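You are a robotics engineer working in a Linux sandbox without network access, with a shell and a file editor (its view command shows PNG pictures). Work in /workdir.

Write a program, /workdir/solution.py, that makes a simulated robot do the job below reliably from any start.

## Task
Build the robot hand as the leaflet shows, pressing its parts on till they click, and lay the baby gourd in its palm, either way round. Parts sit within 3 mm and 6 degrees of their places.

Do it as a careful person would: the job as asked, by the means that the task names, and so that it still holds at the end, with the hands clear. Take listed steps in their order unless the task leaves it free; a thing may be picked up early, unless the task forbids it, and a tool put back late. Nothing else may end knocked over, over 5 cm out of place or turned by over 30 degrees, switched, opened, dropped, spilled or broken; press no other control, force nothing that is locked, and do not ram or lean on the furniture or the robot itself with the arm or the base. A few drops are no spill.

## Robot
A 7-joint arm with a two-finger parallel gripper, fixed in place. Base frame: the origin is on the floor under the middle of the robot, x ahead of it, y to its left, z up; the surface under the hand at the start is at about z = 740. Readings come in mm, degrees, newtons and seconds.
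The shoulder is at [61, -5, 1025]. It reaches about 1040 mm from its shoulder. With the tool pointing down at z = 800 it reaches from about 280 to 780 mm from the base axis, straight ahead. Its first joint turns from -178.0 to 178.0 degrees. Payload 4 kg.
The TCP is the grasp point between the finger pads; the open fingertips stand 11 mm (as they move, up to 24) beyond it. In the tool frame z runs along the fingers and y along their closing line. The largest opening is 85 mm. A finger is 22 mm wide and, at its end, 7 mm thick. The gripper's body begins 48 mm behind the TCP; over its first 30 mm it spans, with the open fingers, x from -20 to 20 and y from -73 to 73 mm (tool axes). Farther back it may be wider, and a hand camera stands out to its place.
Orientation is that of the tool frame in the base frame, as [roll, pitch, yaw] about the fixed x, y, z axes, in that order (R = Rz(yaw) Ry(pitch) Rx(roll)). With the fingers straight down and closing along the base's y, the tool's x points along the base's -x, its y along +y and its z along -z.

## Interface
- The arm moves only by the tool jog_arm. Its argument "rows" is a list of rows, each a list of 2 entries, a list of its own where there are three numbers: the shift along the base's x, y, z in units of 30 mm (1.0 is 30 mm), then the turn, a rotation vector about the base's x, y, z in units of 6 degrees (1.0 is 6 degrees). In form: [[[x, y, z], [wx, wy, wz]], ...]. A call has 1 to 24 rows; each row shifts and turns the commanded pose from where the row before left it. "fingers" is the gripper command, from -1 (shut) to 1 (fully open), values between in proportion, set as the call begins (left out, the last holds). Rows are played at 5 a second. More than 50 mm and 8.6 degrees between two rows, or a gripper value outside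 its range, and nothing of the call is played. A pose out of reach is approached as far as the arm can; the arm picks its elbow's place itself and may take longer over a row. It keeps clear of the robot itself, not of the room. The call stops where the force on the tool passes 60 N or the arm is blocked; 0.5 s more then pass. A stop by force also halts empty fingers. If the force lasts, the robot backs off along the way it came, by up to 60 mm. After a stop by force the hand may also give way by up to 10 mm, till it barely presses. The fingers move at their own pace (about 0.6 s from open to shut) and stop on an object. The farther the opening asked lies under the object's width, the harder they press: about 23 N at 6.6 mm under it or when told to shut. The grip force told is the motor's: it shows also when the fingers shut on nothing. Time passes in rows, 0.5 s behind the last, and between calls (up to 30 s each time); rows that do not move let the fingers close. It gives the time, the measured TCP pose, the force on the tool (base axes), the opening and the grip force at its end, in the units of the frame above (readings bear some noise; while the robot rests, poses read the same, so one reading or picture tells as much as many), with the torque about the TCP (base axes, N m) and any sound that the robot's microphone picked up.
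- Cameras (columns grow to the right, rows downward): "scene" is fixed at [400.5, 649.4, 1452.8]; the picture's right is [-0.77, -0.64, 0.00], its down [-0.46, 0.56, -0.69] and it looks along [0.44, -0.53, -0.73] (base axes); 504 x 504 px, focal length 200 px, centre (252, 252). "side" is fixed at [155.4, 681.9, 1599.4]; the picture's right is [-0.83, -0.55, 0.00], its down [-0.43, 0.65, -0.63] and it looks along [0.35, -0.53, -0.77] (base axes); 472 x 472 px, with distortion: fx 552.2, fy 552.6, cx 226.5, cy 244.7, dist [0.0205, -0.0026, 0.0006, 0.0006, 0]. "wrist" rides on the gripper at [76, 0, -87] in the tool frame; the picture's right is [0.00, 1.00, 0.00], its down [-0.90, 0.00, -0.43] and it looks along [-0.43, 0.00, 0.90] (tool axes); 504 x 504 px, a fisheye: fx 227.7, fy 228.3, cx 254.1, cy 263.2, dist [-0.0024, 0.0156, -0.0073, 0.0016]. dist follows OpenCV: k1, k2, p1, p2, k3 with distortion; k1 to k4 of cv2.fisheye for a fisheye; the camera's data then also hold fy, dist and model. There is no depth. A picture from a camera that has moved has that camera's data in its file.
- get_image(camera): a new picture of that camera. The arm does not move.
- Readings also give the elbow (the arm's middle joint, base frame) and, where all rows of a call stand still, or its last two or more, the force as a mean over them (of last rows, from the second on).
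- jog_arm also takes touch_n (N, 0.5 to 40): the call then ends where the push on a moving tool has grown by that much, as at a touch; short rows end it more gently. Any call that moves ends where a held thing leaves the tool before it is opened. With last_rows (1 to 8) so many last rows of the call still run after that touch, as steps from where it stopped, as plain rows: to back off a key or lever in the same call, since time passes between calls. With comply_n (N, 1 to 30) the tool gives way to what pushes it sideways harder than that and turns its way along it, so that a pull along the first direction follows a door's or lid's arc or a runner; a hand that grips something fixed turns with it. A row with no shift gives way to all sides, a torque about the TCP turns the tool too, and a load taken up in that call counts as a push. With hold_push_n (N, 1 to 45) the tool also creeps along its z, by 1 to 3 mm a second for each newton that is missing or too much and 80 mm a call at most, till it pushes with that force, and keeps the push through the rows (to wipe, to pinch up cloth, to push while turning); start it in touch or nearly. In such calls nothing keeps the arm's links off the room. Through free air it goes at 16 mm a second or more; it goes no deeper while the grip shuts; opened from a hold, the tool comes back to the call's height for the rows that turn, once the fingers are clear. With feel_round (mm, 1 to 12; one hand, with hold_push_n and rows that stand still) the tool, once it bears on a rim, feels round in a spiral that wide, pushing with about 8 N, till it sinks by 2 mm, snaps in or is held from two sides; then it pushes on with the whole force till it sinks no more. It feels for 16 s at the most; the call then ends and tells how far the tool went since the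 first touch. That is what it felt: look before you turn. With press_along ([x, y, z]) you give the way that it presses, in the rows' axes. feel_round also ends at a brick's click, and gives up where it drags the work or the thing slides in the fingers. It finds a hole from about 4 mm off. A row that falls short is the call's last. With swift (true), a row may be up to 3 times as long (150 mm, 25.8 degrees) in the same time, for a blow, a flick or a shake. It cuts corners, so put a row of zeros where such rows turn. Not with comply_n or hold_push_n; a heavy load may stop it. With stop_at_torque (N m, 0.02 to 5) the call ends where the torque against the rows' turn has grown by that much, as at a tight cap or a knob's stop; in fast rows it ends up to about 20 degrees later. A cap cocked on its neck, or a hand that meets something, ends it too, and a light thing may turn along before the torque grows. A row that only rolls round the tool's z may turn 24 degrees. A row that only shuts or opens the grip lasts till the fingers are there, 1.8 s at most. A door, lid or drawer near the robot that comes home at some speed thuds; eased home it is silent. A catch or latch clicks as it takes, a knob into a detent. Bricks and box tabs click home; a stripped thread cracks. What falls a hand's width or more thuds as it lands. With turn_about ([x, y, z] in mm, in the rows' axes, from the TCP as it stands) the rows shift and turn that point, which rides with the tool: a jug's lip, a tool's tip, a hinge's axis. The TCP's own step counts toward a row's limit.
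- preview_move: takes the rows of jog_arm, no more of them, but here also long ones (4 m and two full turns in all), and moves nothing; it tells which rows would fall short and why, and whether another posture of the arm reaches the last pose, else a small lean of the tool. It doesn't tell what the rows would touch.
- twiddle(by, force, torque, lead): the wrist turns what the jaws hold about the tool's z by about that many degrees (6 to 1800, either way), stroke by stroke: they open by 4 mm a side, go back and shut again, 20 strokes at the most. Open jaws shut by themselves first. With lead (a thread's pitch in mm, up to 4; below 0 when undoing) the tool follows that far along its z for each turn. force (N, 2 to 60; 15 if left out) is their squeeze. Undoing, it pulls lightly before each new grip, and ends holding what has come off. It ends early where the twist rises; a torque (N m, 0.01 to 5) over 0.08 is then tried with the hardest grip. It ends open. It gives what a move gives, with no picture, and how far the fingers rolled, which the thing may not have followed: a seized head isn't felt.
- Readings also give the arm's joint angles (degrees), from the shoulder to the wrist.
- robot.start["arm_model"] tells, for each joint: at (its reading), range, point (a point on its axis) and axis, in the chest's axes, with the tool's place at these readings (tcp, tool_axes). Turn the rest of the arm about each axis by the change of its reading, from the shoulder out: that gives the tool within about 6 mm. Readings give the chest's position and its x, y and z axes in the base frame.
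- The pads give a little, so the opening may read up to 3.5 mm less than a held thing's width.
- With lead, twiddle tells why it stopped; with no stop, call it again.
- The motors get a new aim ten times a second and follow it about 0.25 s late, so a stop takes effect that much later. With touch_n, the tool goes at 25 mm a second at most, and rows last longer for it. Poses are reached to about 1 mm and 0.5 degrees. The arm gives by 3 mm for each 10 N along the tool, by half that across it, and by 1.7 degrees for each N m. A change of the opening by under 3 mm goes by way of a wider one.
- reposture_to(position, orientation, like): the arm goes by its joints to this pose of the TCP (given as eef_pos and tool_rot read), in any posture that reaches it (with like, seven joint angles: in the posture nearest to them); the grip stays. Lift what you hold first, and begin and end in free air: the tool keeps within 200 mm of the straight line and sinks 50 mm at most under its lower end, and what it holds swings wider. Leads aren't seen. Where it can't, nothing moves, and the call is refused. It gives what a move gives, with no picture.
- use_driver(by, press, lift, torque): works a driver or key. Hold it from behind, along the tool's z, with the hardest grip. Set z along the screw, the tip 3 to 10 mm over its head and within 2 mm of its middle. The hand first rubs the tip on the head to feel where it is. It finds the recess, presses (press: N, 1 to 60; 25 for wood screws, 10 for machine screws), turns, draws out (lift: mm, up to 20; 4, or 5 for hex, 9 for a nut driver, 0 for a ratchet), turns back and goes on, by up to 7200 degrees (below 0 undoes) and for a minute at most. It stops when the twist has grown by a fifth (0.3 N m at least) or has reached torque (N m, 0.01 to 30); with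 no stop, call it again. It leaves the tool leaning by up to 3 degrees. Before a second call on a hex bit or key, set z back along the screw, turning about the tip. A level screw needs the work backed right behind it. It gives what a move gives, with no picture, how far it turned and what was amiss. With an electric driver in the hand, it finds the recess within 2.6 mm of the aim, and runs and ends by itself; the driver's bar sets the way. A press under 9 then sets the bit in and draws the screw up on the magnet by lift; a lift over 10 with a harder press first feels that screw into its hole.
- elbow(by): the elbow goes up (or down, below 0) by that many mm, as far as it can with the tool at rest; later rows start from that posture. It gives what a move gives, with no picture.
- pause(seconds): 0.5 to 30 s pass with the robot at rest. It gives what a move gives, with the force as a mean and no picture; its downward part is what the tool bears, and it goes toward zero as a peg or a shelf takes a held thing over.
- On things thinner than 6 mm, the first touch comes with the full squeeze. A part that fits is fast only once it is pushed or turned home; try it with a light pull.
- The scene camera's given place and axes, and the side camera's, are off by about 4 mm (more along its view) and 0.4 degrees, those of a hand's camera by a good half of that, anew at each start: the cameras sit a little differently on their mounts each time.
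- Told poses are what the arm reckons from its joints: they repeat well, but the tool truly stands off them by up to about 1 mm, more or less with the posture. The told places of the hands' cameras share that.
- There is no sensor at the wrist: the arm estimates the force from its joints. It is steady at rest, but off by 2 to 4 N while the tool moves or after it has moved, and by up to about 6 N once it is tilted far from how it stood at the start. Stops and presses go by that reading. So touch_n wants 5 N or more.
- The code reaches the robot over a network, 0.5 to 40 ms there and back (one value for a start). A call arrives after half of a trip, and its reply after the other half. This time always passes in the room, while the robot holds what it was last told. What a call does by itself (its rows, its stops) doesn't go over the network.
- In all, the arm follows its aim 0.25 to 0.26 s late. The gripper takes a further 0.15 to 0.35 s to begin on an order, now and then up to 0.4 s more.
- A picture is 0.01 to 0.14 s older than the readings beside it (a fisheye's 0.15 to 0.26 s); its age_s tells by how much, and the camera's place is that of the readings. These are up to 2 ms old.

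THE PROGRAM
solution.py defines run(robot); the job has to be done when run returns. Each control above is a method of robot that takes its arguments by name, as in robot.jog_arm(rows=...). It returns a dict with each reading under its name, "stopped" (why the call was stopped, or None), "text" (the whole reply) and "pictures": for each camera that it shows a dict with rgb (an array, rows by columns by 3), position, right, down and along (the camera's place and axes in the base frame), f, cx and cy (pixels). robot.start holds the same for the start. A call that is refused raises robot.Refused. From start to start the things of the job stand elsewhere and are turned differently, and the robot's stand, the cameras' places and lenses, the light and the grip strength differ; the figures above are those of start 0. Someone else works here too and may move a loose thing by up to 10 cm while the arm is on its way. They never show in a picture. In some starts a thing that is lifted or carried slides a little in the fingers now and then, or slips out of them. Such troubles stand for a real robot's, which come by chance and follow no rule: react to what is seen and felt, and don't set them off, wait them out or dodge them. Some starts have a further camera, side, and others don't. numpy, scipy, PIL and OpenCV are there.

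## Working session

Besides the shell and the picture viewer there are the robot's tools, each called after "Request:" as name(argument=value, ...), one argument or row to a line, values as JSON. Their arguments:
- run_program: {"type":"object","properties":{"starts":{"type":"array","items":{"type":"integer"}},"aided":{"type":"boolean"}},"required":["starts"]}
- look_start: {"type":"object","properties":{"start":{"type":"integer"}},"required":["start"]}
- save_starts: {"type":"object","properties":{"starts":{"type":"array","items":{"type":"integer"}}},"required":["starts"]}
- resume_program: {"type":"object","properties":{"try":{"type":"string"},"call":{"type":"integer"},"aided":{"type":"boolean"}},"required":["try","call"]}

Start 0 reads:
time: 0.0
eef_pos: [447.8, -104.7, 1031.8]
tool_rot: [-180.0, 0.0, 179.9]
ft_force: [0.0, 0.0, 0.0]
wrist_torque: [0.0, 0.0, 0.0]
grip_width: 85.2
grip_force: 0.1
joint angles: [15.0, 15.5, 39.6, 94.1, -10.2, 74.0, -153.7]
elbow: [174.0, 23.2, 1429.0]
chest position: [0.2, -0.1, 1024.6]
chest axes: [[1.0, -0.0004, 0.0], [0.0004, 1.0, 0.0], [0.0, 0.0, 1.0]]
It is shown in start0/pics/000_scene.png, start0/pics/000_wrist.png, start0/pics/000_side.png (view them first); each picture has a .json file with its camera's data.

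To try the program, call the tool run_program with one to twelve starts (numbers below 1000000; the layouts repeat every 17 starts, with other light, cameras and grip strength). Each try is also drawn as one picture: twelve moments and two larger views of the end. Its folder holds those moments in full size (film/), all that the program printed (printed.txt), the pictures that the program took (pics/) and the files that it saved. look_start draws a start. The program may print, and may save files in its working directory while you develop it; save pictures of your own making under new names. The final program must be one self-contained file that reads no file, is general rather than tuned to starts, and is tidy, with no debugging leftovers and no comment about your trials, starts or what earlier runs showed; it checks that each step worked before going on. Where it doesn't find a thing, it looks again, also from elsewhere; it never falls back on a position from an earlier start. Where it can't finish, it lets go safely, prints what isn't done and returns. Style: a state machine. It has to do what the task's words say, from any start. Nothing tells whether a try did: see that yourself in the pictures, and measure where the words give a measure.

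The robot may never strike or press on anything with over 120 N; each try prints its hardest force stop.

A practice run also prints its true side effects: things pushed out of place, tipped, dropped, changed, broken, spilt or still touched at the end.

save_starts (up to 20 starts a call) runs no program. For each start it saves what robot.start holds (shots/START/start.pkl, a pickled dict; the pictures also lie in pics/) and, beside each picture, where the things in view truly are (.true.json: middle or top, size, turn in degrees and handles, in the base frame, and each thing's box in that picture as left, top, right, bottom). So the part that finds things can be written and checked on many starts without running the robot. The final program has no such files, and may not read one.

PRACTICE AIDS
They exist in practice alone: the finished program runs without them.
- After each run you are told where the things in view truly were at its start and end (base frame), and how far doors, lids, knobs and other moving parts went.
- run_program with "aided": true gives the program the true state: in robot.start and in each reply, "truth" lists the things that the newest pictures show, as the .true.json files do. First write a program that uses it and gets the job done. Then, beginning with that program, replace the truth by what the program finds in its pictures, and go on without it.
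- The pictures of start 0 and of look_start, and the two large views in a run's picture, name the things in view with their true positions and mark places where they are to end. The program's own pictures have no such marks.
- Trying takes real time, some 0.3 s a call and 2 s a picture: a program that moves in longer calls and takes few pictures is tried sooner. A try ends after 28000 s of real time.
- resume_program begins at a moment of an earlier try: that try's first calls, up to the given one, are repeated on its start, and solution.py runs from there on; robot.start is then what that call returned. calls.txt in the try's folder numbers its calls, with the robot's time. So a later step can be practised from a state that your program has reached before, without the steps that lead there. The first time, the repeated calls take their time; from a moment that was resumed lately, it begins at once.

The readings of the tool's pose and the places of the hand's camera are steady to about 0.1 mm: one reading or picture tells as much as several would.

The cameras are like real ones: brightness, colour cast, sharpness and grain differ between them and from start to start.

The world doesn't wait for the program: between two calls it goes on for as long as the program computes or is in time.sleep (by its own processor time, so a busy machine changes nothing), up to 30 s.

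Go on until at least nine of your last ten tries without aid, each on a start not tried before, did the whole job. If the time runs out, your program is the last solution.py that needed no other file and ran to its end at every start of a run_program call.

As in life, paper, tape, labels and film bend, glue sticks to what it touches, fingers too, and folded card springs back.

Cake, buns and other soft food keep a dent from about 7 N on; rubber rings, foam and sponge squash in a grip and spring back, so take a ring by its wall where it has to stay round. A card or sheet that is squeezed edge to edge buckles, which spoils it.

```bash
cd /workdir; ls -laR . | head -50; cat start0/pics/*.json; nproc; free -g; python3 -c "import cv2, scipy, numpy; print(cv2.__version__, scipy.__version__, numpy.__version__)"; pip list 2>/dev/null
```

```text
.:
total 16
drwxr-xr-x  4 agent agent 4096 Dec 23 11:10 .
drwxr-xr-x 22 root  root  4096 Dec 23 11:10 ..
drwxr-xr-x  2 agent agent 4096 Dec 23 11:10 pics
drwxr-xr-x  3 agent agent 4096 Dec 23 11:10 start0

./pics:
total 8
drwxr-xr-x 2 agent agent 4096 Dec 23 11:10 .
drwxr-xr-x 4 agent agent 4096 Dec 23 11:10 ..

./start0:
total 12
drwxr-xr-x 3 agent agent 4096 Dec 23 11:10 .
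drwxr-xr-x 4 agent agent 4096 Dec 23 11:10 ..
drwxr-xr-x 2 agent agent 4096 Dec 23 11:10 pics

./start0/pics:
total 1060
drwxr-xr-x 2 agent agent   4096 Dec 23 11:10 .
drwxr-xr-x 3 agent agent   4096 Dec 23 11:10 ..
-rw-r--r-- 1 agent agent    197 Jan  1  1970 000_scene.json
-rw-r--r-- 1 agent agent 340439 Jan  1  1970 000_scene.png
-rw-r--r-- 1 agent agent    274 Jan  1  1970 000_side.json
-rw-r--r-- 1 agent agent 326424 Jan  1  1970 000_side.png
-rw-r--r-- 1 agent agent    272 Jan  1  1970 000_wrist.json
-rw-r--r-- 1 agent agent 392960 Jan  1  1970 000_wrist.png
{"position": [400.5, 649.4, 1452.8], "right": [-0.7716, -0.6361, 0.0], "down": [-0.4621, 0.5605, -0.6872], "along": [0.4371, -0.5303, -0.7264], "f": 199.9, "cx": 252.0, "cy": 252.0, "age_s": 0.043}{"position": [155.4, 681.9, 1599.4], "right": [-0.8347, -0.5507, 0.0], "down": [-0.4261, 0.6459, -0.6334], "along": [0.3488, -0.5287, -0.7738], "f": 552.2, "cx": 226.5, "cy": 244.7, "fy": 552.6, "dist": [0.0205, -0.0026, 0.0006, 0.0006, 0], "model": "radial", "age_s": 0.09}{"position": [371.6, -103.6, 1118.7], "right": [0.0029, 1.0, 0.0012], "down": [0.9018, -0.0031, 0.4321], "along": [0.4321, -0.0002, -0.9018], "f": 227.7, "cx": 254.1, "cy": 263.2, "fy": 228.3, "dist": [-0.0024, 0.0156, -0.0073, 0.0016], "model": "fisheye", "age_s": 0.192}2
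               total        used        free      shared  buff/cache   available
Mem:               3           0           3           0           0           3
Swap:              0           0           0
4.12.0 1.16.1 2.3.5
```

View /workdir/start0/pics/000_scene.png

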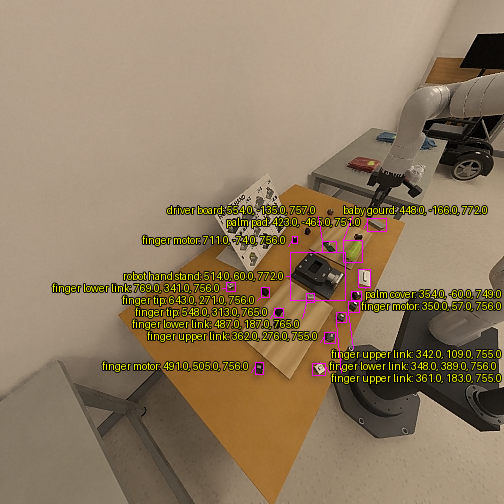

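View /workdir/start0/pics/000_wrist.png

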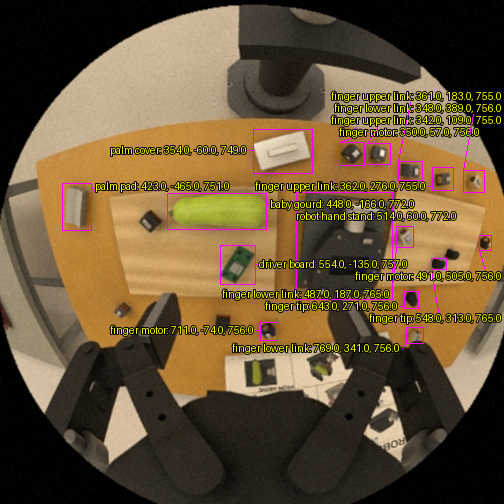

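View /workdir/start0/pics/000_side.png

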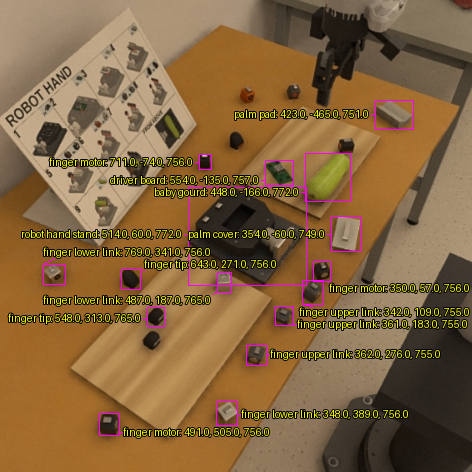

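Request:
save_starts(
  starts=[0,1,2,3,4,5,6,7,8,9,10,11,12,13,14,15,16],
)

```text
shots/0: start.pkl, pics/000_scene.true.json, pics/000_wrist.true.json, pics/000_side.true.json
shots/1: start.pkl, pics/000_scene.true.json, pics/000_wrist.true.json, pics/000_side.true.json
shots/2: start.pkl, pics/000_scene.true.json, pics/000_wrist.true.json, pics/000_side.true.json
shots/3: start.pkl, pics/000_scene.true.json, pics/000_wrist.true.json, pics/000_side.true.json
shots/4: start.pkl, pics/000_scene.true.json, pics/000_wrist.true.json, pics/000_side.true.json
shots/5: start.pkl, pics/000_scene.true.json, pics/000_wrist.true.json, pics/000_side.true.json
shots/6: start.pkl, pics/000_scene.true.json, pics/000_wrist.true.json, pics/000_side.true.json
shots/7: start.pkl, pics/000_scene.true.json, pics/000_wrist.true.json, pics/000_side.true.json
shots/8: start.pkl, pics/000_scene.true.json, pics/000_wrist.true.json, pics/000_side.true.json
shots/9: start.pkl, pics/000_scene.true.json, pics/000_wrist.true.json, pics/000_side.true.json
shots/10: start.pkl, pics/000_scene.true.json, pics/000_wrist.true.json, pics/000_side.true.json
shots/11: start.pkl, pics/000_scene.true.json, pics/000_wrist.true.json, pics/000_side.true.json
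shots/12: start.pkl, pics/000_scene.true.json, pics/000_wrist.true.json, pics/000_side.true.json
shots/13: start.pkl, pics/000_scene.true.json, pics/000_wrist.true.json, pics/000_side.true.json
shots/14: start.pkl, pics/000_scene.true.json, pics/000_wrist.true.json, pics/000_side.true.json
shots/15: start.pkl, pics/000_scene.true.json, pics/000_wrist.true.json, pics/000_side.true.json
shots/16: start.pkl, pics/000_scene.true.json, pics/000_wrist.true.json, pics/000_side.true.json
```

```bash
cd /workdir; find . -type f | head -50
```

```text
./shots/3/start.pkl
./shots/3/pics/000_wrist.true.json
./shots/3/pics/000_scene.png
./shots/3/pics/000_side.true.json
./shots/3/pics/000_wrist.json
./shots/3/pics/000_scene.json
./shots/3/pics/000_scene.true.json
./shots/3/pics/000_wrist.png
./shots/3/pics/000_side.json
./shots/3/pics/000_side.png
./shots/8/start.pkl
./shots/8/pics/000_wrist.true.json
./shots/8/pics/000_scene.png
./shots/8/pics/000_side.true.json
./shots/8/pics/000_wrist.json
./shots/8/pics/000_scene.json
./shots/8/pics/000_scene.true.json
./shots/8/pics/000_wrist.png
./shots/8/pics/000_side.json
./shots/8/pics/000_side.png
./shots/5/start.pkl
./shots/5/pics/000_wrist.true.json
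./shots/5/pics/000_scene.png
./shots/5/pics/000_side.true.json
./shots/5/pics/000_wrist.json
./shots/5/pics/000_scene.json
./shots/5/pics/000_scene.true.json
./shots/5/pics/000_wrist.png
./shots/5/pics/000_side.json
./shots/5/pics/000_side.png
./shots/9/start.pkl
./shots/9/pics/000_wrist.true.json
./shots/9/pics/000_scene.png
./shots/9/pics/000_side.true.json
./shots/9/pics/000_wrist.json
./shots/9/pics/000_scene.json
./shots/9/pics/000_scene.true.json
./shots/9/pics/000_wrist.png
./shots/9/pics/000_side.json
./shots/9/pics/000_side.png
./shots/2/start.pkl
./shots/2/pics/000_wrist.true.json
./shots/2/pics/000_scene.png
./shots/2/pics/000_side.true.json
./shots/2/pics/000_wrist.json
./shots/2/pics/000_scene.json
./shots/2/pics/000_scene.true.json
./shots/2/pics/000_wrist.png
./shots/2/pics/000_side.json
./shots/2/pics/000_side.png
```

```bash
cd /workdir; cat shots/0/pics/000_scene.true.json; echo; cat shots/0/pics/000_wrist.true.json; echo; python3 -c "
import pickle
d=pickle.load(open('shots/0/start.pkl','rb'))
for k,v in d.items():
    if k!='pictures': print(k,repr(v))
for k,v in d['pictures'].items(): print(k,{a:(b if a!='rgb' else b.shape) for a,b in v.items()})
"
```

```text
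{"time_s": 0.0, "things": [{"name": "robot hand stand", "centre": [514.0, 60.0, 772.0], "size": [160.0, 180.0, 64.0], "yaw": -91.0, "tilt": 0, "foot_top_z": [740.0, 804.0], "box": [290, 252, 345, 300]}, {"name": "palm pad", "centre": [423.0, -465.0, 751.0], "size": [76.0, 44.0, 22.0], "yaw": 159.0, "tilt": 0, "foot_top_z": [740.0, 762.0], "box": [367, 218, 386, 231]}, {"name": "baby gourd", "centre": [448.0, -166.0, 772.0], "size": [158.0, 52.0, 49.0], "yaw": -90.0, "tilt": 3, "foot_top_z": [744.0, 801.0], "box": [343, 240, 362, 262]}, {"name": "driver board", "centre": [554.0, -135.0, 757.0], "size": [71.0, 35.0, 17.0], "yaw": -32.0, "tilt": 0, "foot_top_z": [749.0, 766.0], "box": [322, 241, 336, 252]}, {"name": "palm cover", "centre": [354.0, -60.0, 749.0], "size": [84.0, 46.0, 18.0], "yaw": 107.0, "tilt": 0, "foot_top_z": [740.0, 757.0], "box": [358, 269, 370, 287]}, {"name": "finger motor", "centre": [491.0, 505.0, 756.0], "size": [24.0, 24.0, 32.0], "yaw": -151.0, "tilt": 0, "foot_top_z": [740.0, 772.0], "box": [255, 362, 263, 374]}, {"name": "finger lower link", "centre": [487.0, 187.0, 765.0], "size": [24.0, 28.0, 33.0], "yaw": -142.0, "tilt": 0, "foot_top_z": [749.0, 782.0], "box": [306, 293, 314, 302]}, {"name": "finger upper link", "centre": [362.0, 276.0, 755.0], "size": [24.0, 29.0, 31.0], "yaw": -76.0, "tilt": 0, "foot_top_z": [740.0, 771.0], "box": [324, 332, 335, 343]}, {"name": "finger tip", "centre": [643.0, 271.0, 756.0], "size": [24.0, 28.0, 32.0], "yaw": 94.0, "tilt": 0, "foot_top_z": [740.0, 772.0], "box": [261, 287, 269, 297]}, {"name": "finger motor", "centre": [350.0, 57.0, 756.0], "size": [24.0, 24.0, 32.0], "yaw": 139.0, "tilt": 0, "foot_top_z": [740.0, 772.0], "box": [351, 291, 361, 300]}, {"name": "finger lower link", "centre": [769.0, 341.0,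 756.0], "size": [24.0, 28.0, 33.0], "yaw": -15.0, "tilt": 0, "foot_top_z": [740.0, 773.0], "box": [226, 282, 235, 291]}, {"name": "finger upper link", "centre": [342.0, 109.0, 755.0], "size": [24.0, 29.0, 31.0], "yaw": -8.0, "tilt": 0, "foot_top_z": [740.0, 771.0], "box": [348, 301, 359, 312]}, {"name": "finger tip", "centre": [548.0, 313.0, 765.0], "size": [24.0, 28.0, 32.0], "yaw": -91.0, "tilt": 0, "foot_top_z": [749.0, 781.0], "box": [274, 308, 283, 317]}, {"name": "finger motor", "centre": [711.0, -74.0, 756.0], "size": [24.0, 24.0, 32.0], "yaw": -149.0, "tilt": 0, "foot_top_z": [740.0, 772.0], "box": [292, 236, 297, 243]}, {"name": "finger lower link", "centre": [348.0, 389.0, 756.0], "size": [24.0, 28.0, 33.0], "yaw": 68.0, "tilt": 0, "foot_top_z": [740.0, 773.0], "box": [312, 363, 325, 375]}, {"name": "finger upper link", "centre": [361.0, 183.0, 755.0], "size": [24.0, 29.0, 31.0], "yaw": -175.0, "tilt": 0, "foot_top_z": [740.0, 771.0], "box": [336, 312, 346, 322]}]}
{"time_s": 0.0, "things": [{"name": "robot hand stand", "centre": [514.0, 60.0, 772.0], "size": [160.0, 180.0, 64.0], "yaw": -91.0, "tilt": 0, "foot_top_z": [740.0, 804.0], "box": [296, 192, 392, 299]}, {"name": "palm pad", "centre": [423.0, -465.0, 751.0], "size": [76.0, 44.0, 22.0], "yaw": 159.0, "tilt": 0, "foot_top_z": [740.0, 762.0], "box": [62, 183, 91, 230]}, {"name": "baby gourd", "centre": [448.0, -166.0, 772.0], "size": [158.0, 52.0, 49.0], "yaw": -90.0, "tilt": 3, "foot_top_z": [744.0, 801.0], "box": [167, 193, 266, 229]}, {"name": "driver board", "centre": [554.0, -135.0, 757.0], "size": [71.0, 35.0, 17.0], "yaw": -32.0, "tilt": 0, "foot_top_z": [749.0, 766.0], "box": [220, 245, 255, 284]}, {"name": "palm cover", "centre": [354.0, -60.0, 749.0], "size": [84.0, 46.0, 18.0], "yaw": 107.0,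 "tilt": 0, "foot_top_z": [740.0, 757.0], "box": [253, 129, 312, 173]}, {"name": "finger motor", "centre": [491.0, 505.0, 756.0], "size": [24.0, 24.0, 32.0], "yaw": -151.0, "tilt": 0, "foot_top_z": [740.0, 772.0], "box": [479, 235, 491, 250]}, {"name": "finger lower link", "centre": [487.0, 187.0, 765.0], "size": [24.0, 28.0, 33.0], "yaw": -142.0, "tilt": 0, "foot_top_z": [749.0, 782.0], "box": [396, 226, 413, 247]}, {"name": "finger upper link", "centre": [362.0, 276.0, 755.0], "size": [24.0, 29.0, 31.0], "yaw": -76.0, "tilt": 0, "foot_top_z": [740.0, 771.0], "box": [432, 167, 453, 190]}, {"name": "finger tip", "centre": [643.0, 271.0, 756.0], "size": [24.0, 28.0, 32.0], "yaw": 94.0, "tilt": 0, "foot_top_z": [740.0, 772.0], "box": [404, 291, 418, 308]}, {"name": "finger motor", "centre": [350.0, 57.0, 756.0], "size": [24.0, 24.0, 32.0], "yaw": 139.0, "tilt": 0, "foot_top_z": [740.0, 772.0], "box": [339, 142, 364, 165]}, {"name": "finger lower link", "centre": [769.0, 341.0, 756.0], "size": [24.0, 28.0, 33.0], "yaw": -15.0, "tilt": 0, "foot_top_z": [740.0, 773.0], "box": [406, 327, 423, 343]}, {"name": "finger upper link", "centre": [342.0, 109.0, 755.0], "size": [24.0, 29.0, 31.0], "yaw": -8.0, "tilt": 0, "foot_top_z": [740.0, 771.0], "box": [367, 143, 390, 164]}, {"name": "finger tip", "centre": [548.0, 313.0, 765.0], "size": [24.0, 28.0, 32.0], "yaw": -91.0, "tilt": 0, "foot_top_z": [749.0, 781.0], "box": [431, 258, 446, 269]}, {"name": "finger motor", "centre": [711.0, -74.0, 756.0], "size": [24.0, 24.0, 32.0], "yaw": -149.0, "tilt": 0, "foot_top_z": [740.0, 772.0], "box": [260, 322, 277, 340]}, {"name": "finger lower link", "centre": [348.0, 389.0, 756.0], "size": [24.0, 28.0, 33.0], "yaw": 68.0, "tilt": 0, "foot_top_z": [740.0, 773.0], "box": [463, 170, 484, 192]},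 {"name": "finger upper link", "centre": [361.0, 183.0, 755.0], "size": [24.0, 29.0, 31.0], "yaw": -175.0, "tilt": 0, "foot_top_z": [740.0, 771.0], "box": [398, 161, 422, 180]}]}
stopped None
text 'time: 0.0\neef_pos: [447.8, -104.7, 1031.8]\ntool_rot: [-180.0, 0.0, 179.9]\nft_force: [0.0, 0.0, 0.0]\nwrist_torque: [0.0, 0.0, 0.0]\ngrip_width: 85.2\ngrip_force: 0.1\njoint angles: [15.0, 15.5, 39.6, 94.1, -10.2, 74.0, -153.7]\nelbow: [174.0, 23.2, 1429.0]\nchest position: [0.2, -0.1, 1024.6]\nchest axes: [[1.0, -0.0004, 0.0], [0.0004, 1.0, 0.0], [0.0, 0.0, 1.0]]'
time 0.0
eef_pos [447.8, -104.7, 1031.8]
tool_rot [-180.0, 0.0, 179.9]
ft_force [0.0, 0.0, 0.0]
wrist_torque [0.0, 0.0, 0.0]
grip_width 85.2
grip_force 0.1
joint angles [15.0, 15.5, 39.6, 94.1, -10.2, 74.0, -153.7]
elbow [174.0, 23.2, 1429.0]
chest position [0.2, -0.1, 1024.6]
chest axes [[1.0, -0.0004, 0.0], [0.0004, 1.0, 0.0], [0.0, 0.0, 1.0]]
arm_model {'at': [15.0, 15.52, 39.56, 94.12, -10.23, 74.01, -153.73], 'range': [[-175.0, 175.0], [-126.0, 126.0], [-175.0, 175.0], [2.0, 145.0], [-175.0, 175.0], [-117.0, 117.0], [-175.0, 175.0]], 'point': [[60.0, 0.0, -128.4], [61.4, -5.2, 0.0], [117.4, 3.2, 202.7], [174.3, 23.5, 404.3], [356.4, -59.6, 346.0], [447.7, -104.7, 316.8], [447.9, -104.5, 149.4]], 'axis': [[0.0, 0.0, 1.0], [-0.2588, 0.9659, 0.0], [-0.2584, -0.0692, -0.9636], [0.3932, 0.9035, -0.1704], [-0.8616, 0.4268, 0.2749], [0.4439, 0.8961, 0.0004], [-0.0007, -0.0001, 1.0]], 'slides': [False, False, False, False, False, False, False], 'tcp': [448.0, -104.5, 7.3], 'tool_axes': [[-1.0, 0.0016, -0.0007], [0.0016, 1.0, 0.0001], [0.0007, 0.0001, -1.0]]}
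scene {'position': array([ 400.5,  649.4, 1452.8]), 'right': array([-0.7716, -0.6361,  0.    ]), 'down': array([-0.4621,  0.5605, -0.6872]), 'along': array([ 0.4371, -0.5303, -0.7264]), 'f': 199.9, 'cx': 252.0, 'cy': 252.0, 'age_s': 0.043, 'rgb': (504, 504, 3)}
wrist {'position': array([ 371.6, -103.6, 1118.7]), 'right': array([0.0029, 1.    , 0.0012]), 'down': array([ 0.9018, -0.0031,  0.4321]), 'along': array([ 4.321e-01, -2.000e-04, -9.018e-01]), 'f': 227.7, 'cx': 254.1, 'cy': 263.2, 'fy': 228.3, 'dist': array([-0.0024,  0.0156, -0.0073,  0.0016]), 'model': 'fisheye', 'age_s': 0.192, 'rgb': (504, 504, 3)}
side {'position': array([ 155.4,  681.9, 1599.4]), 'right': array([-0.8347, -0.5507,  0.    ]), 'down': array([-0.4261,  0.6459, -0.6334]), 'along': array([ 0.3488, -0.5287, -0.7738]), 'f': 552.2, 'cx': 226.5, 'cy': 244.7, 'fy': 552.6, 'dist': array([ 0.0205, -0.0026,  0.0006,  0.0006,  0.    ]), 'model': 'radial', 'age_s': 0.09, 'rgb': (472, 472, 3)}
```

```bash
cd /workdir; mkdir -p v; python3 -c "
import cv2
im=cv2.imread('shots/0/pics/000_side.png'); cv2.imwrite('v/a.png',cv2.resize(im,None,fx=3,fy=3,interpolation=cv2.INTER_CUBIC))
im=cv2.imread('shots/0/pics/000_wrist.png'); cv2.imwrite('v/b.png',cv2.resize(im,None,fx=3,fy=3,interpolation=cv2.INTER_CUBIC))
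"
```

```text
(no output)
```

View /workdir/v/a.png

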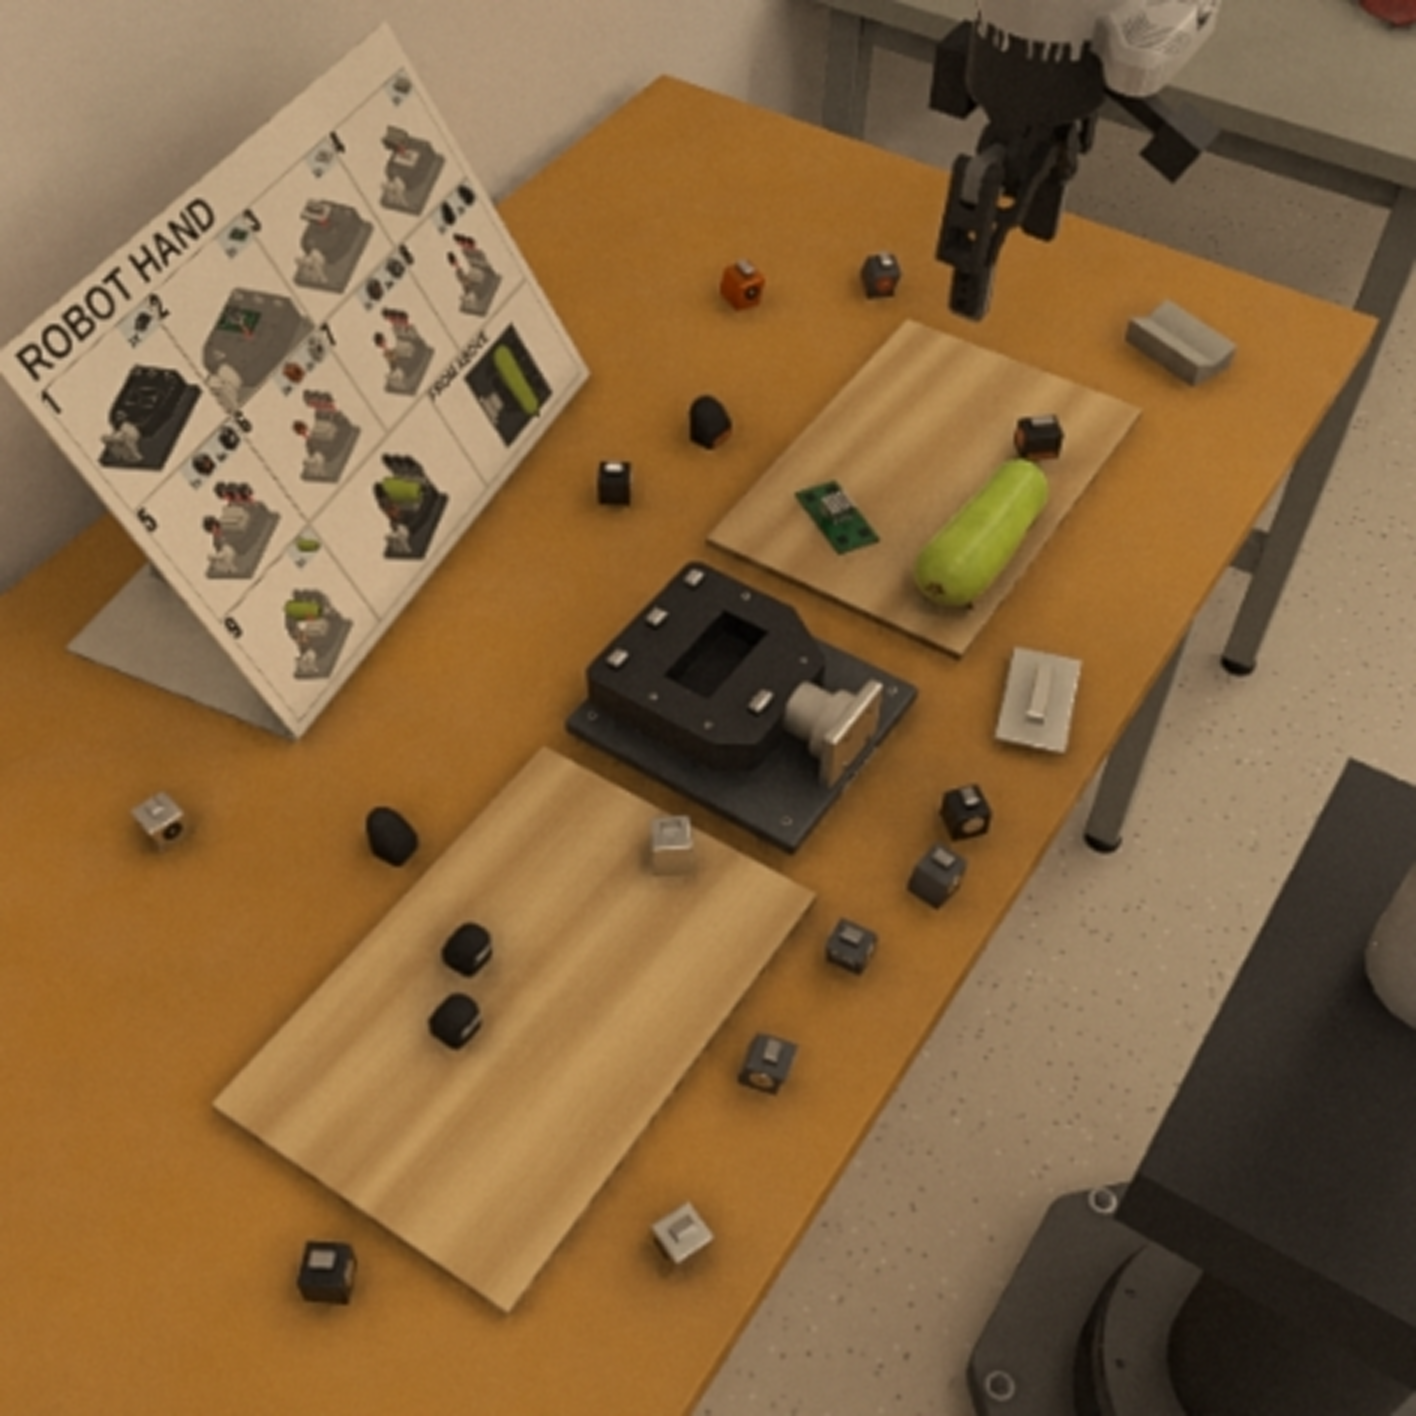

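```bash
cd /workdir; python3 -c "
import cv2, numpy as np
for name in ['side','wrist','scene']:
  for k,r in enumerate([range(0,9),range(9,17)]):
    ims=[]
    for s in r:
        im=cv2.imread(f'shots/{s}/pics/000_{name}.png'); print(s,name,im.shape)
        im=cv2.resize(im,(504,504)); cv2.putText(im,str(s),(5,25),0,0.8,(0,0,255),2); ims.append(im)
    while len(ims)<9: ims.append(np.zeros_like(ims[0]))
    cv2.imwrite(f'v/{name}{k}.png',np.vstack([np.hstack(ims[i*3:i*3+3]) for i in range(3)]))
" | sort | uniq | head -60
```

```text
0 scene (504, 504, 3)
0 side (472, 472, 3)
0 wrist (504, 504, 3)
1 scene (504, 504, 3)
1 side (472, 472, 3)
1 wrist (504, 504, 3)
10 scene (504, 504, 3)
10 side (472, 472, 3)
10 wrist (504, 504, 3)
11 scene (504, 504, 3)
11 side (472, 472, 3)
11 wrist (504, 504, 3)
12 scene (504, 504, 3)
12 side (472, 472, 3)
12 wrist (504, 504, 3)
13 scene (504, 504, 3)
13 side (472, 472, 3)
13 wrist (504, 504, 3)
14 scene (504, 504, 3)
14 side (472, 472, 3)
14 wrist (504, 504, 3)
15 scene (504, 504, 3)
15 side (472, 472, 3)
15 wrist (504, 504, 3)
16 scene (504, 504, 3)
16 side (472, 472, 3)
16 wrist (504, 504, 3)
2 scene (504, 504, 3)
2 side (472, 472, 3)
2 wrist (504, 504, 3)
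3 scene (504, 504, 3)
3 side (472, 472, 3)
3 wrist (504, 504, 3)
4 scene (504, 504, 3)
4 side (472, 472, 3)
4 wrist (504, 504, 3)
5 scene (504, 504, 3)
5 side (472, 472, 3)
5 wrist (504, 504, 3)
6 scene (504, 504, 3)
6 side (472, 472, 3)
6 wrist (504, 504, 3)
7 scene (504, 504, 3)
7 side (472, 472, 3)
7 wrist (504, 504, 3)
8 scene (504, 504, 3)
8 side (472, 472, 3)
8 wrist (504, 504, 3)
9 scene (504, 504, 3)
9 side (472, 472, 3)
9 wrist (504, 504, 3)
```

View /workdir/v/side0.png

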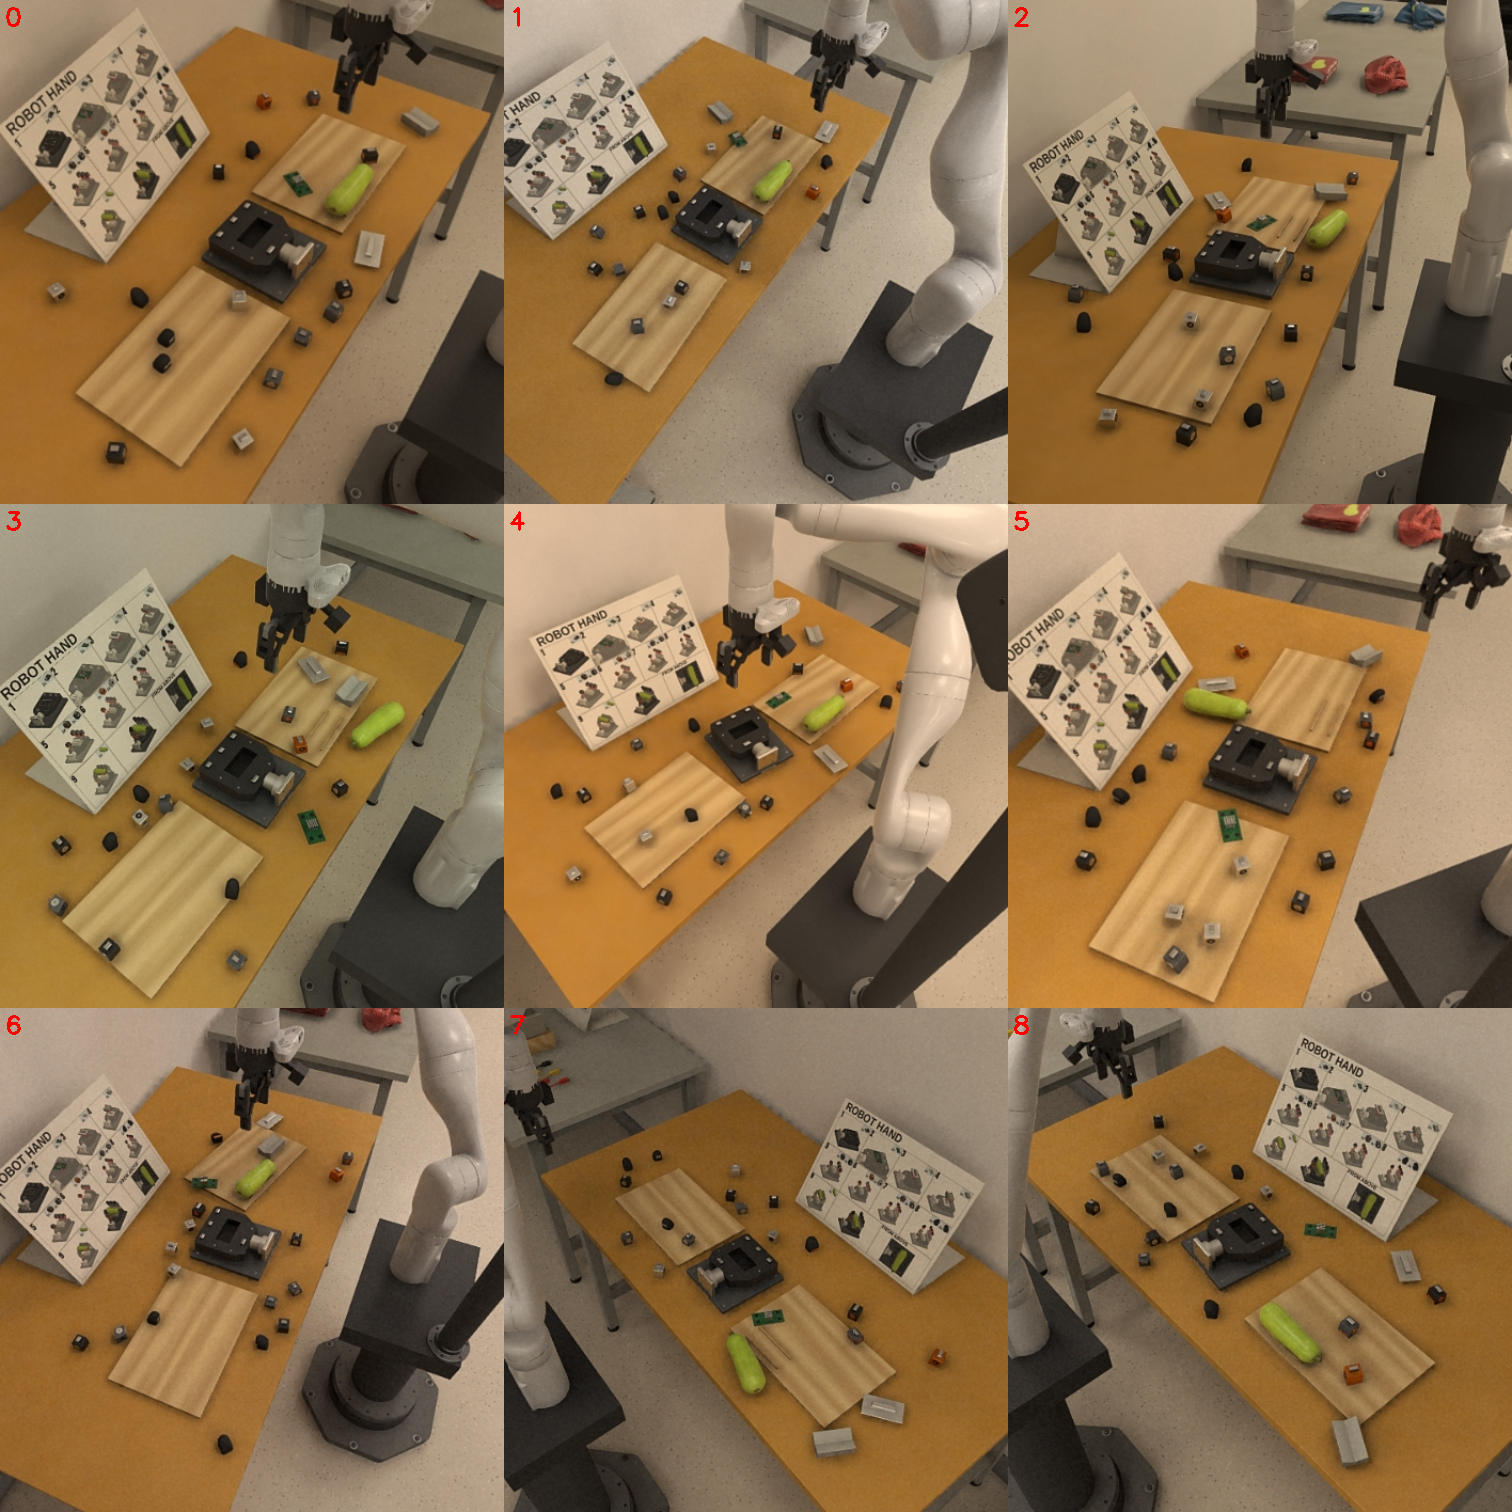

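View /workdir/v/side1.png

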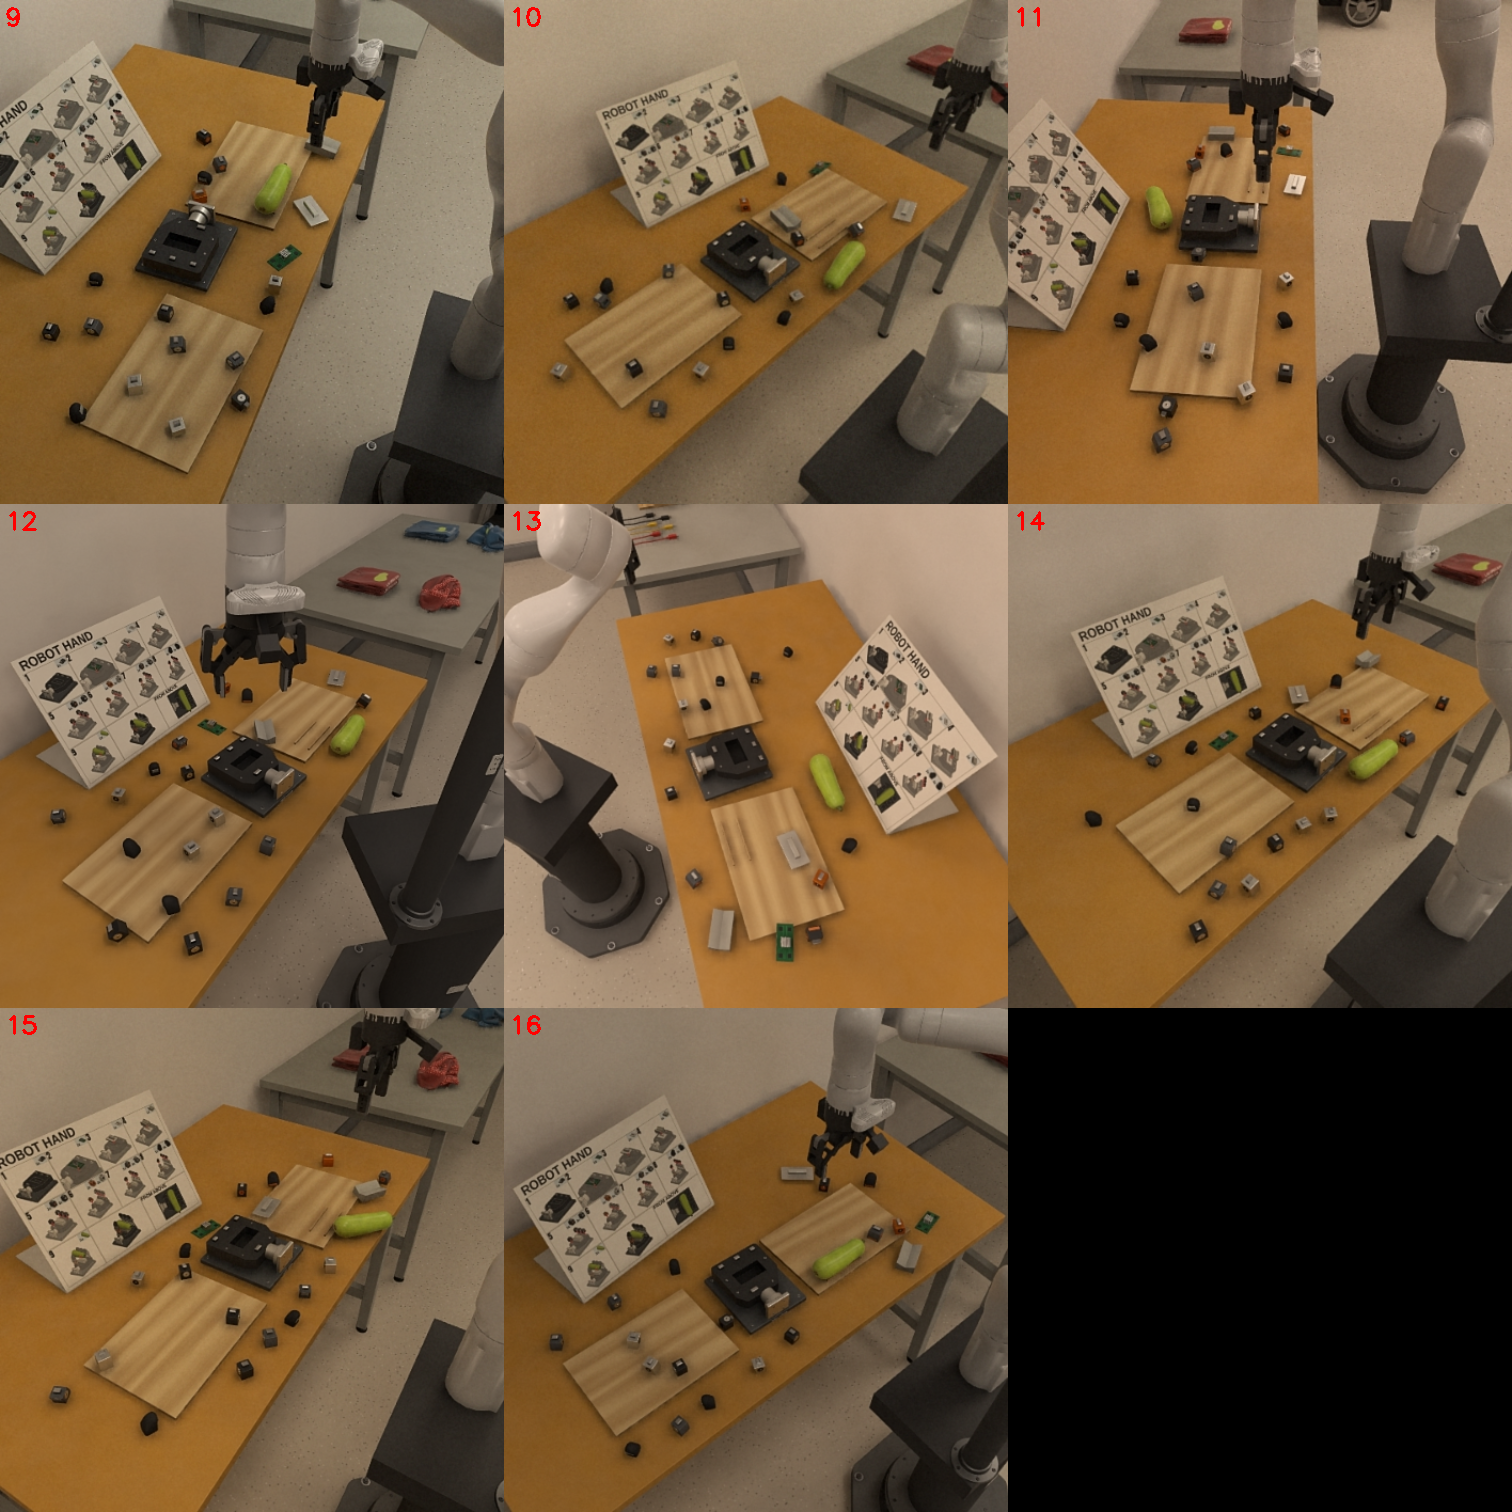

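```bash
cd /workdir; python3 -c "
import json,pickle,collections
names=collections.defaultdict(list)
for s in range(17):
    d=pickle.load(open(f'shots/{s}/start.pkl','rb'))
    T={}
    for c in ['scene','wrist','side']:
        for t in json.load(open(f'shots/{s}/pics/000_{c}.true.json'))['things']:
            T[(t['name'],tuple(t['centre']))]=t
    w=d['pictures']['wrist']
    st=[t for t in T.values() if 'stand' in t['name']][0]
    print(s,len(T),d['eef_pos'],d['tool_rot'],d['chest position'],d['joint angles'],'stand',st['centre'],st['yaw'],w['f'],w['cx'],w['cy'],w.get('model'),list(d['pictures']))
    for t in T.values(): names[t['name']].append(t)
import numpy as np
for n,ts in names.items():
    c=np.array([t['centre'] for t in ts])
    print(n,len(ts),c.min(0),c.max(0),set(tuple(t['size']) for t in ts),set(t['tilt'] for t in ts), set(k for t in ts for k in t))
"
```

```text
0 16 [447.8, -104.7, 1031.8] [-180.0, 0.0, 179.9] [0.2, -0.1, 1024.6] [15.0, 15.5, 39.6, 94.1, -10.2, 74.0, -153.7] stand [514.0, 60.0, 772.0] -91.0 227.7 254.1 263.2 fisheye ['scene', 'wrist', 'side']
1 16 [465.5, -279.9, 1038.7] [180.0, 0.0, -180.0] [0.1, 0.0, 1024.8] [-16.8, 27.1, 29.7, 75.2, -13.2, 81.1, -134.2] stand [594.0, -18.0, 772.0] -89.0 227.7 254.1 263.2 fisheye ['scene', 'wrist', 'side']
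2 16 [489.9, -55.5, 1035.9] [180.0, -0.1, 179.9] [0.1, 0.1, 1024.9] [14.8, 19.0, 31.2, 87.6, -10.0, 76.3, -162.7] stand [518.0, 50.0, 772.0] -90.0 227.7 254.1 263.2 fisheye ['scene', 'wrist', 'side']
3 16 [454.1, -70.7, 1047.9] [179.9, 0.1, 179.9] [0.1, -0.0, 1024.9] [13.1, 13.7, 30.2, 91.9, -7.2, 76.2, -162.0] stand [469.0, 7.0, 772.0] -89.0 227.7 254.1 263.2 fisheye ['scene', 'wrist', 'side']
4 16 [458.5, -35.4, 1074.3] [-179.9, 0.0, 179.9] [0.0, -0.1, 1024.8] [122.4, -43.6, 79.2, 88.8, 43.3, 98.3, 140.5] stand [524.0, -99.0, 772.0] -101.0 227.7 254.1 263.2 fisheye ['scene', 'wrist', 'side']
5 16 [524.9, -142.4, 996.6] [-180.0, 0.1, -180.0] [-0.0, 0.1, 1024.9] [8.2, 29.6, 41.3, 82.6, -19.7, 75.1, -145.6] stand [481.0, 256.0, 772.0] -46.0 227.7 254.1 263.2 fisheye ['scene', 'wrist', 'side']
6 16 [459.3, 23.5, 1088.4] [180.0, 0.0, 179.9] [-0.1, 0.1, 1024.7] [-45.3, 37.3, -90.6, 83.4, 37.6, 95.6, 138.8] stand [468.0, 100.0, 772.0] -90.0 227.7 254.1 263.2 fisheye ['scene', 'wrist', 'side']
7 16 [297.0, 368.5, 1050.0] [-180.0, -0.1, -179.9] [-0.2, 0.2, 1024.7] [56.2, 18.2, -1.2, 83.8, 0.3, 78.1, 122.7] stand [556.0, 4.0, 772.0] -92.0 227.7 254.1 263.2 fisheye ['scene', 'wrist', 'side']
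8 16 [481.4, 252.1, 998.8] [179.9, -0.1, 179.9] [-0.0, -0.0, 1024.8] [17.1, 28.8, -22.0, 79.4, 10.8, 73.9, 140.2] stand [513.0, -97.0, 772.0] -97.0 227.7 254.1 263.2 fisheye ['scene', 'wrist', 'side']
9 16 [431.2, -161.7, 1057.2] [-179.9, 0.0, -179.9] [-0.1, -0.0, 1024.9] [14.5, 16.8, 51.3, 90.3, -13.2, 79.3, -141.8] stand [664.0, -47.0, 772.0] 1.0 227.7 254.1 263.2 fisheye ['scene', 'wrist', 'side']
10 16 [315.7, -333.6, 1083.4] [179.9, 0.0, 180.0] [0.1, -0.0, 1024.9] [-51.3, 14.9, 1.9, 82.1, -0.5, 83.1, -126.8] stand [562.0, -54.0, 772.0] -88.0 227.7 254.1 263.2 fisheye ['scene', 'wrist', 'side']
11 16 [410.8, 127.0, 1066.6] [179.9, 0.1, -179.9] [0.1, 0.0, 1024.7] [-24.7, 16.3, -57.9, 91.6, 14.0, 79.7, 145.4] stand [519.0, -66.0, 772.0] -89.0 227.7 254.1 263.2 fisheye ['scene', 'wrist', 'side']
12 16 [130.2, 425.8, 1102.2] [-180.0, -0.1, -179.9] [0.1, 0.1, 1024.8] [81.5, 16.2, 1.5, 76.9, -0.5, 86.9, 100.1] stand [307.0, 380.0, 772.0] -51.0 227.7 254.1 263.2 fisheye ['scene', 'wrist', 'side']
13 16 [459.1, -21.5, 1086.1] [180.0, 0.0, 179.9] [0.1, 0.1, 1024.8] [124.3, -42.6, 79.0, 87.0, 42.4, 99.6, 139.5] stand [322.0, -378.0, 772.0] -130.0 227.7 254.1 263.2 fisheye ['scene', 'wrist', 'side']
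14 16 [473.9, -265.9, 1025.8] [-179.9, 0.1, 180.0] [0.0, 0.1, 1024.9] [-13.2, 27.6, 32.2, 77.2, -14.6, 79.1, -134.8] stand [509.0, -94.0, 772.0] -86.0 227.7 254.1 263.2 fisheye ['scene', 'wrist', 'side']
15 16 [396.7, -233.0, 1105.4] [-179.9, 0.1, 179.9] [-0.1, -0.0, 1024.6] [-14.4, 13.4, 27.0, 81.3, -6.0, 86.6, -138.9] stand [568.0, -100.0, 772.0] -90.0 227.7 254.1 263.2 fisheye ['scene', 'wrist', 'side']
16 16 [450.6, 90.1, 1100.0] [-180.0, -0.1, -180.0] [0.0, 0.2, 1024.8] [-31.8, 24.5, -68.9, 81.3, 22.7, 89.5, 144.6] stand [515.0, 239.0, 772.0] -93.0 227.7 254.1 263.2 fisheye ['scene', 'wrist', 'side']
robot hand stand 17 [ 307. -378.  772.] [664. 380. 772.] {(160.0, 180.0, 64.0)} {0} {'box', 'yaw', 'tilt', 'name', 'foot_top_z', 'size', 'centre'}
palm pad 17 [ -39. -574.  751.] [835. 322. 760.] {(76.0, 44.0, 22.0)} {0, 7, 9, 10, 11} {'box', 'yaw', 'tilt', 'name', 'foot_top_z', 'size', 'centre'}
baby gourd 17 [ 314. -626.  763.] [683. 274. 772.] {(158.0, 52.0, 49.0)} {18, 17, 2, 3} {'box', 'yaw', 'tilt', 'name', 'foot_top_z', 'size', 'centre'}
driver board 17 [   0. -688.  748.] [730. 445. 757.] {(71.0, 35.0, 17.0)} {0, 8, 12, 14} {'box', 'yaw', 'tilt', 'name', 'foot_top_z', 'size', 'centre'}
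palm cover 17 [ 186. -621.  749.] [775. 245. 758.] {(84.0, 46.0, 18.0)} {0, 4, 7} {'box', 'yaw', 'tilt', 'name', 'foot_top_z', 'size', 'centre'}
finger motor 51 [ -61. -310.  752.] [819. 678. 765.] {(24.0, 24.0, 32.0)} {0, 90, 31} {'box', 'yaw', 'tilt', 'name', 'foot_top_z', 'size', 'centre'}
finger lower link 51 [ 120. -222.  752.] [791. 677. 765.] {(24.0, 28.0, 33.0)} {0, 90, 23} {'box', 'yaw', 'tilt', 'name', 'foot_top_z', 'size', 'centre'}
finger upper link 51 [  12. -136.  751.] [831. 798. 764.] {(24.0, 29.0, 31.0)} {0, 109, 78, 23, 90, 27} {'box', 'yaw', 'tilt', 'name', 'foot_top_z', 'size', 'centre'}
finger tip 34 [  12. -234.  756.] [803. 665. 765.] {(24.0, 28.0, 32.0)} {0, 28} {'box', 'yaw', 'tilt', 'name', 'foot_top_z', 'size', 'centre'}
```

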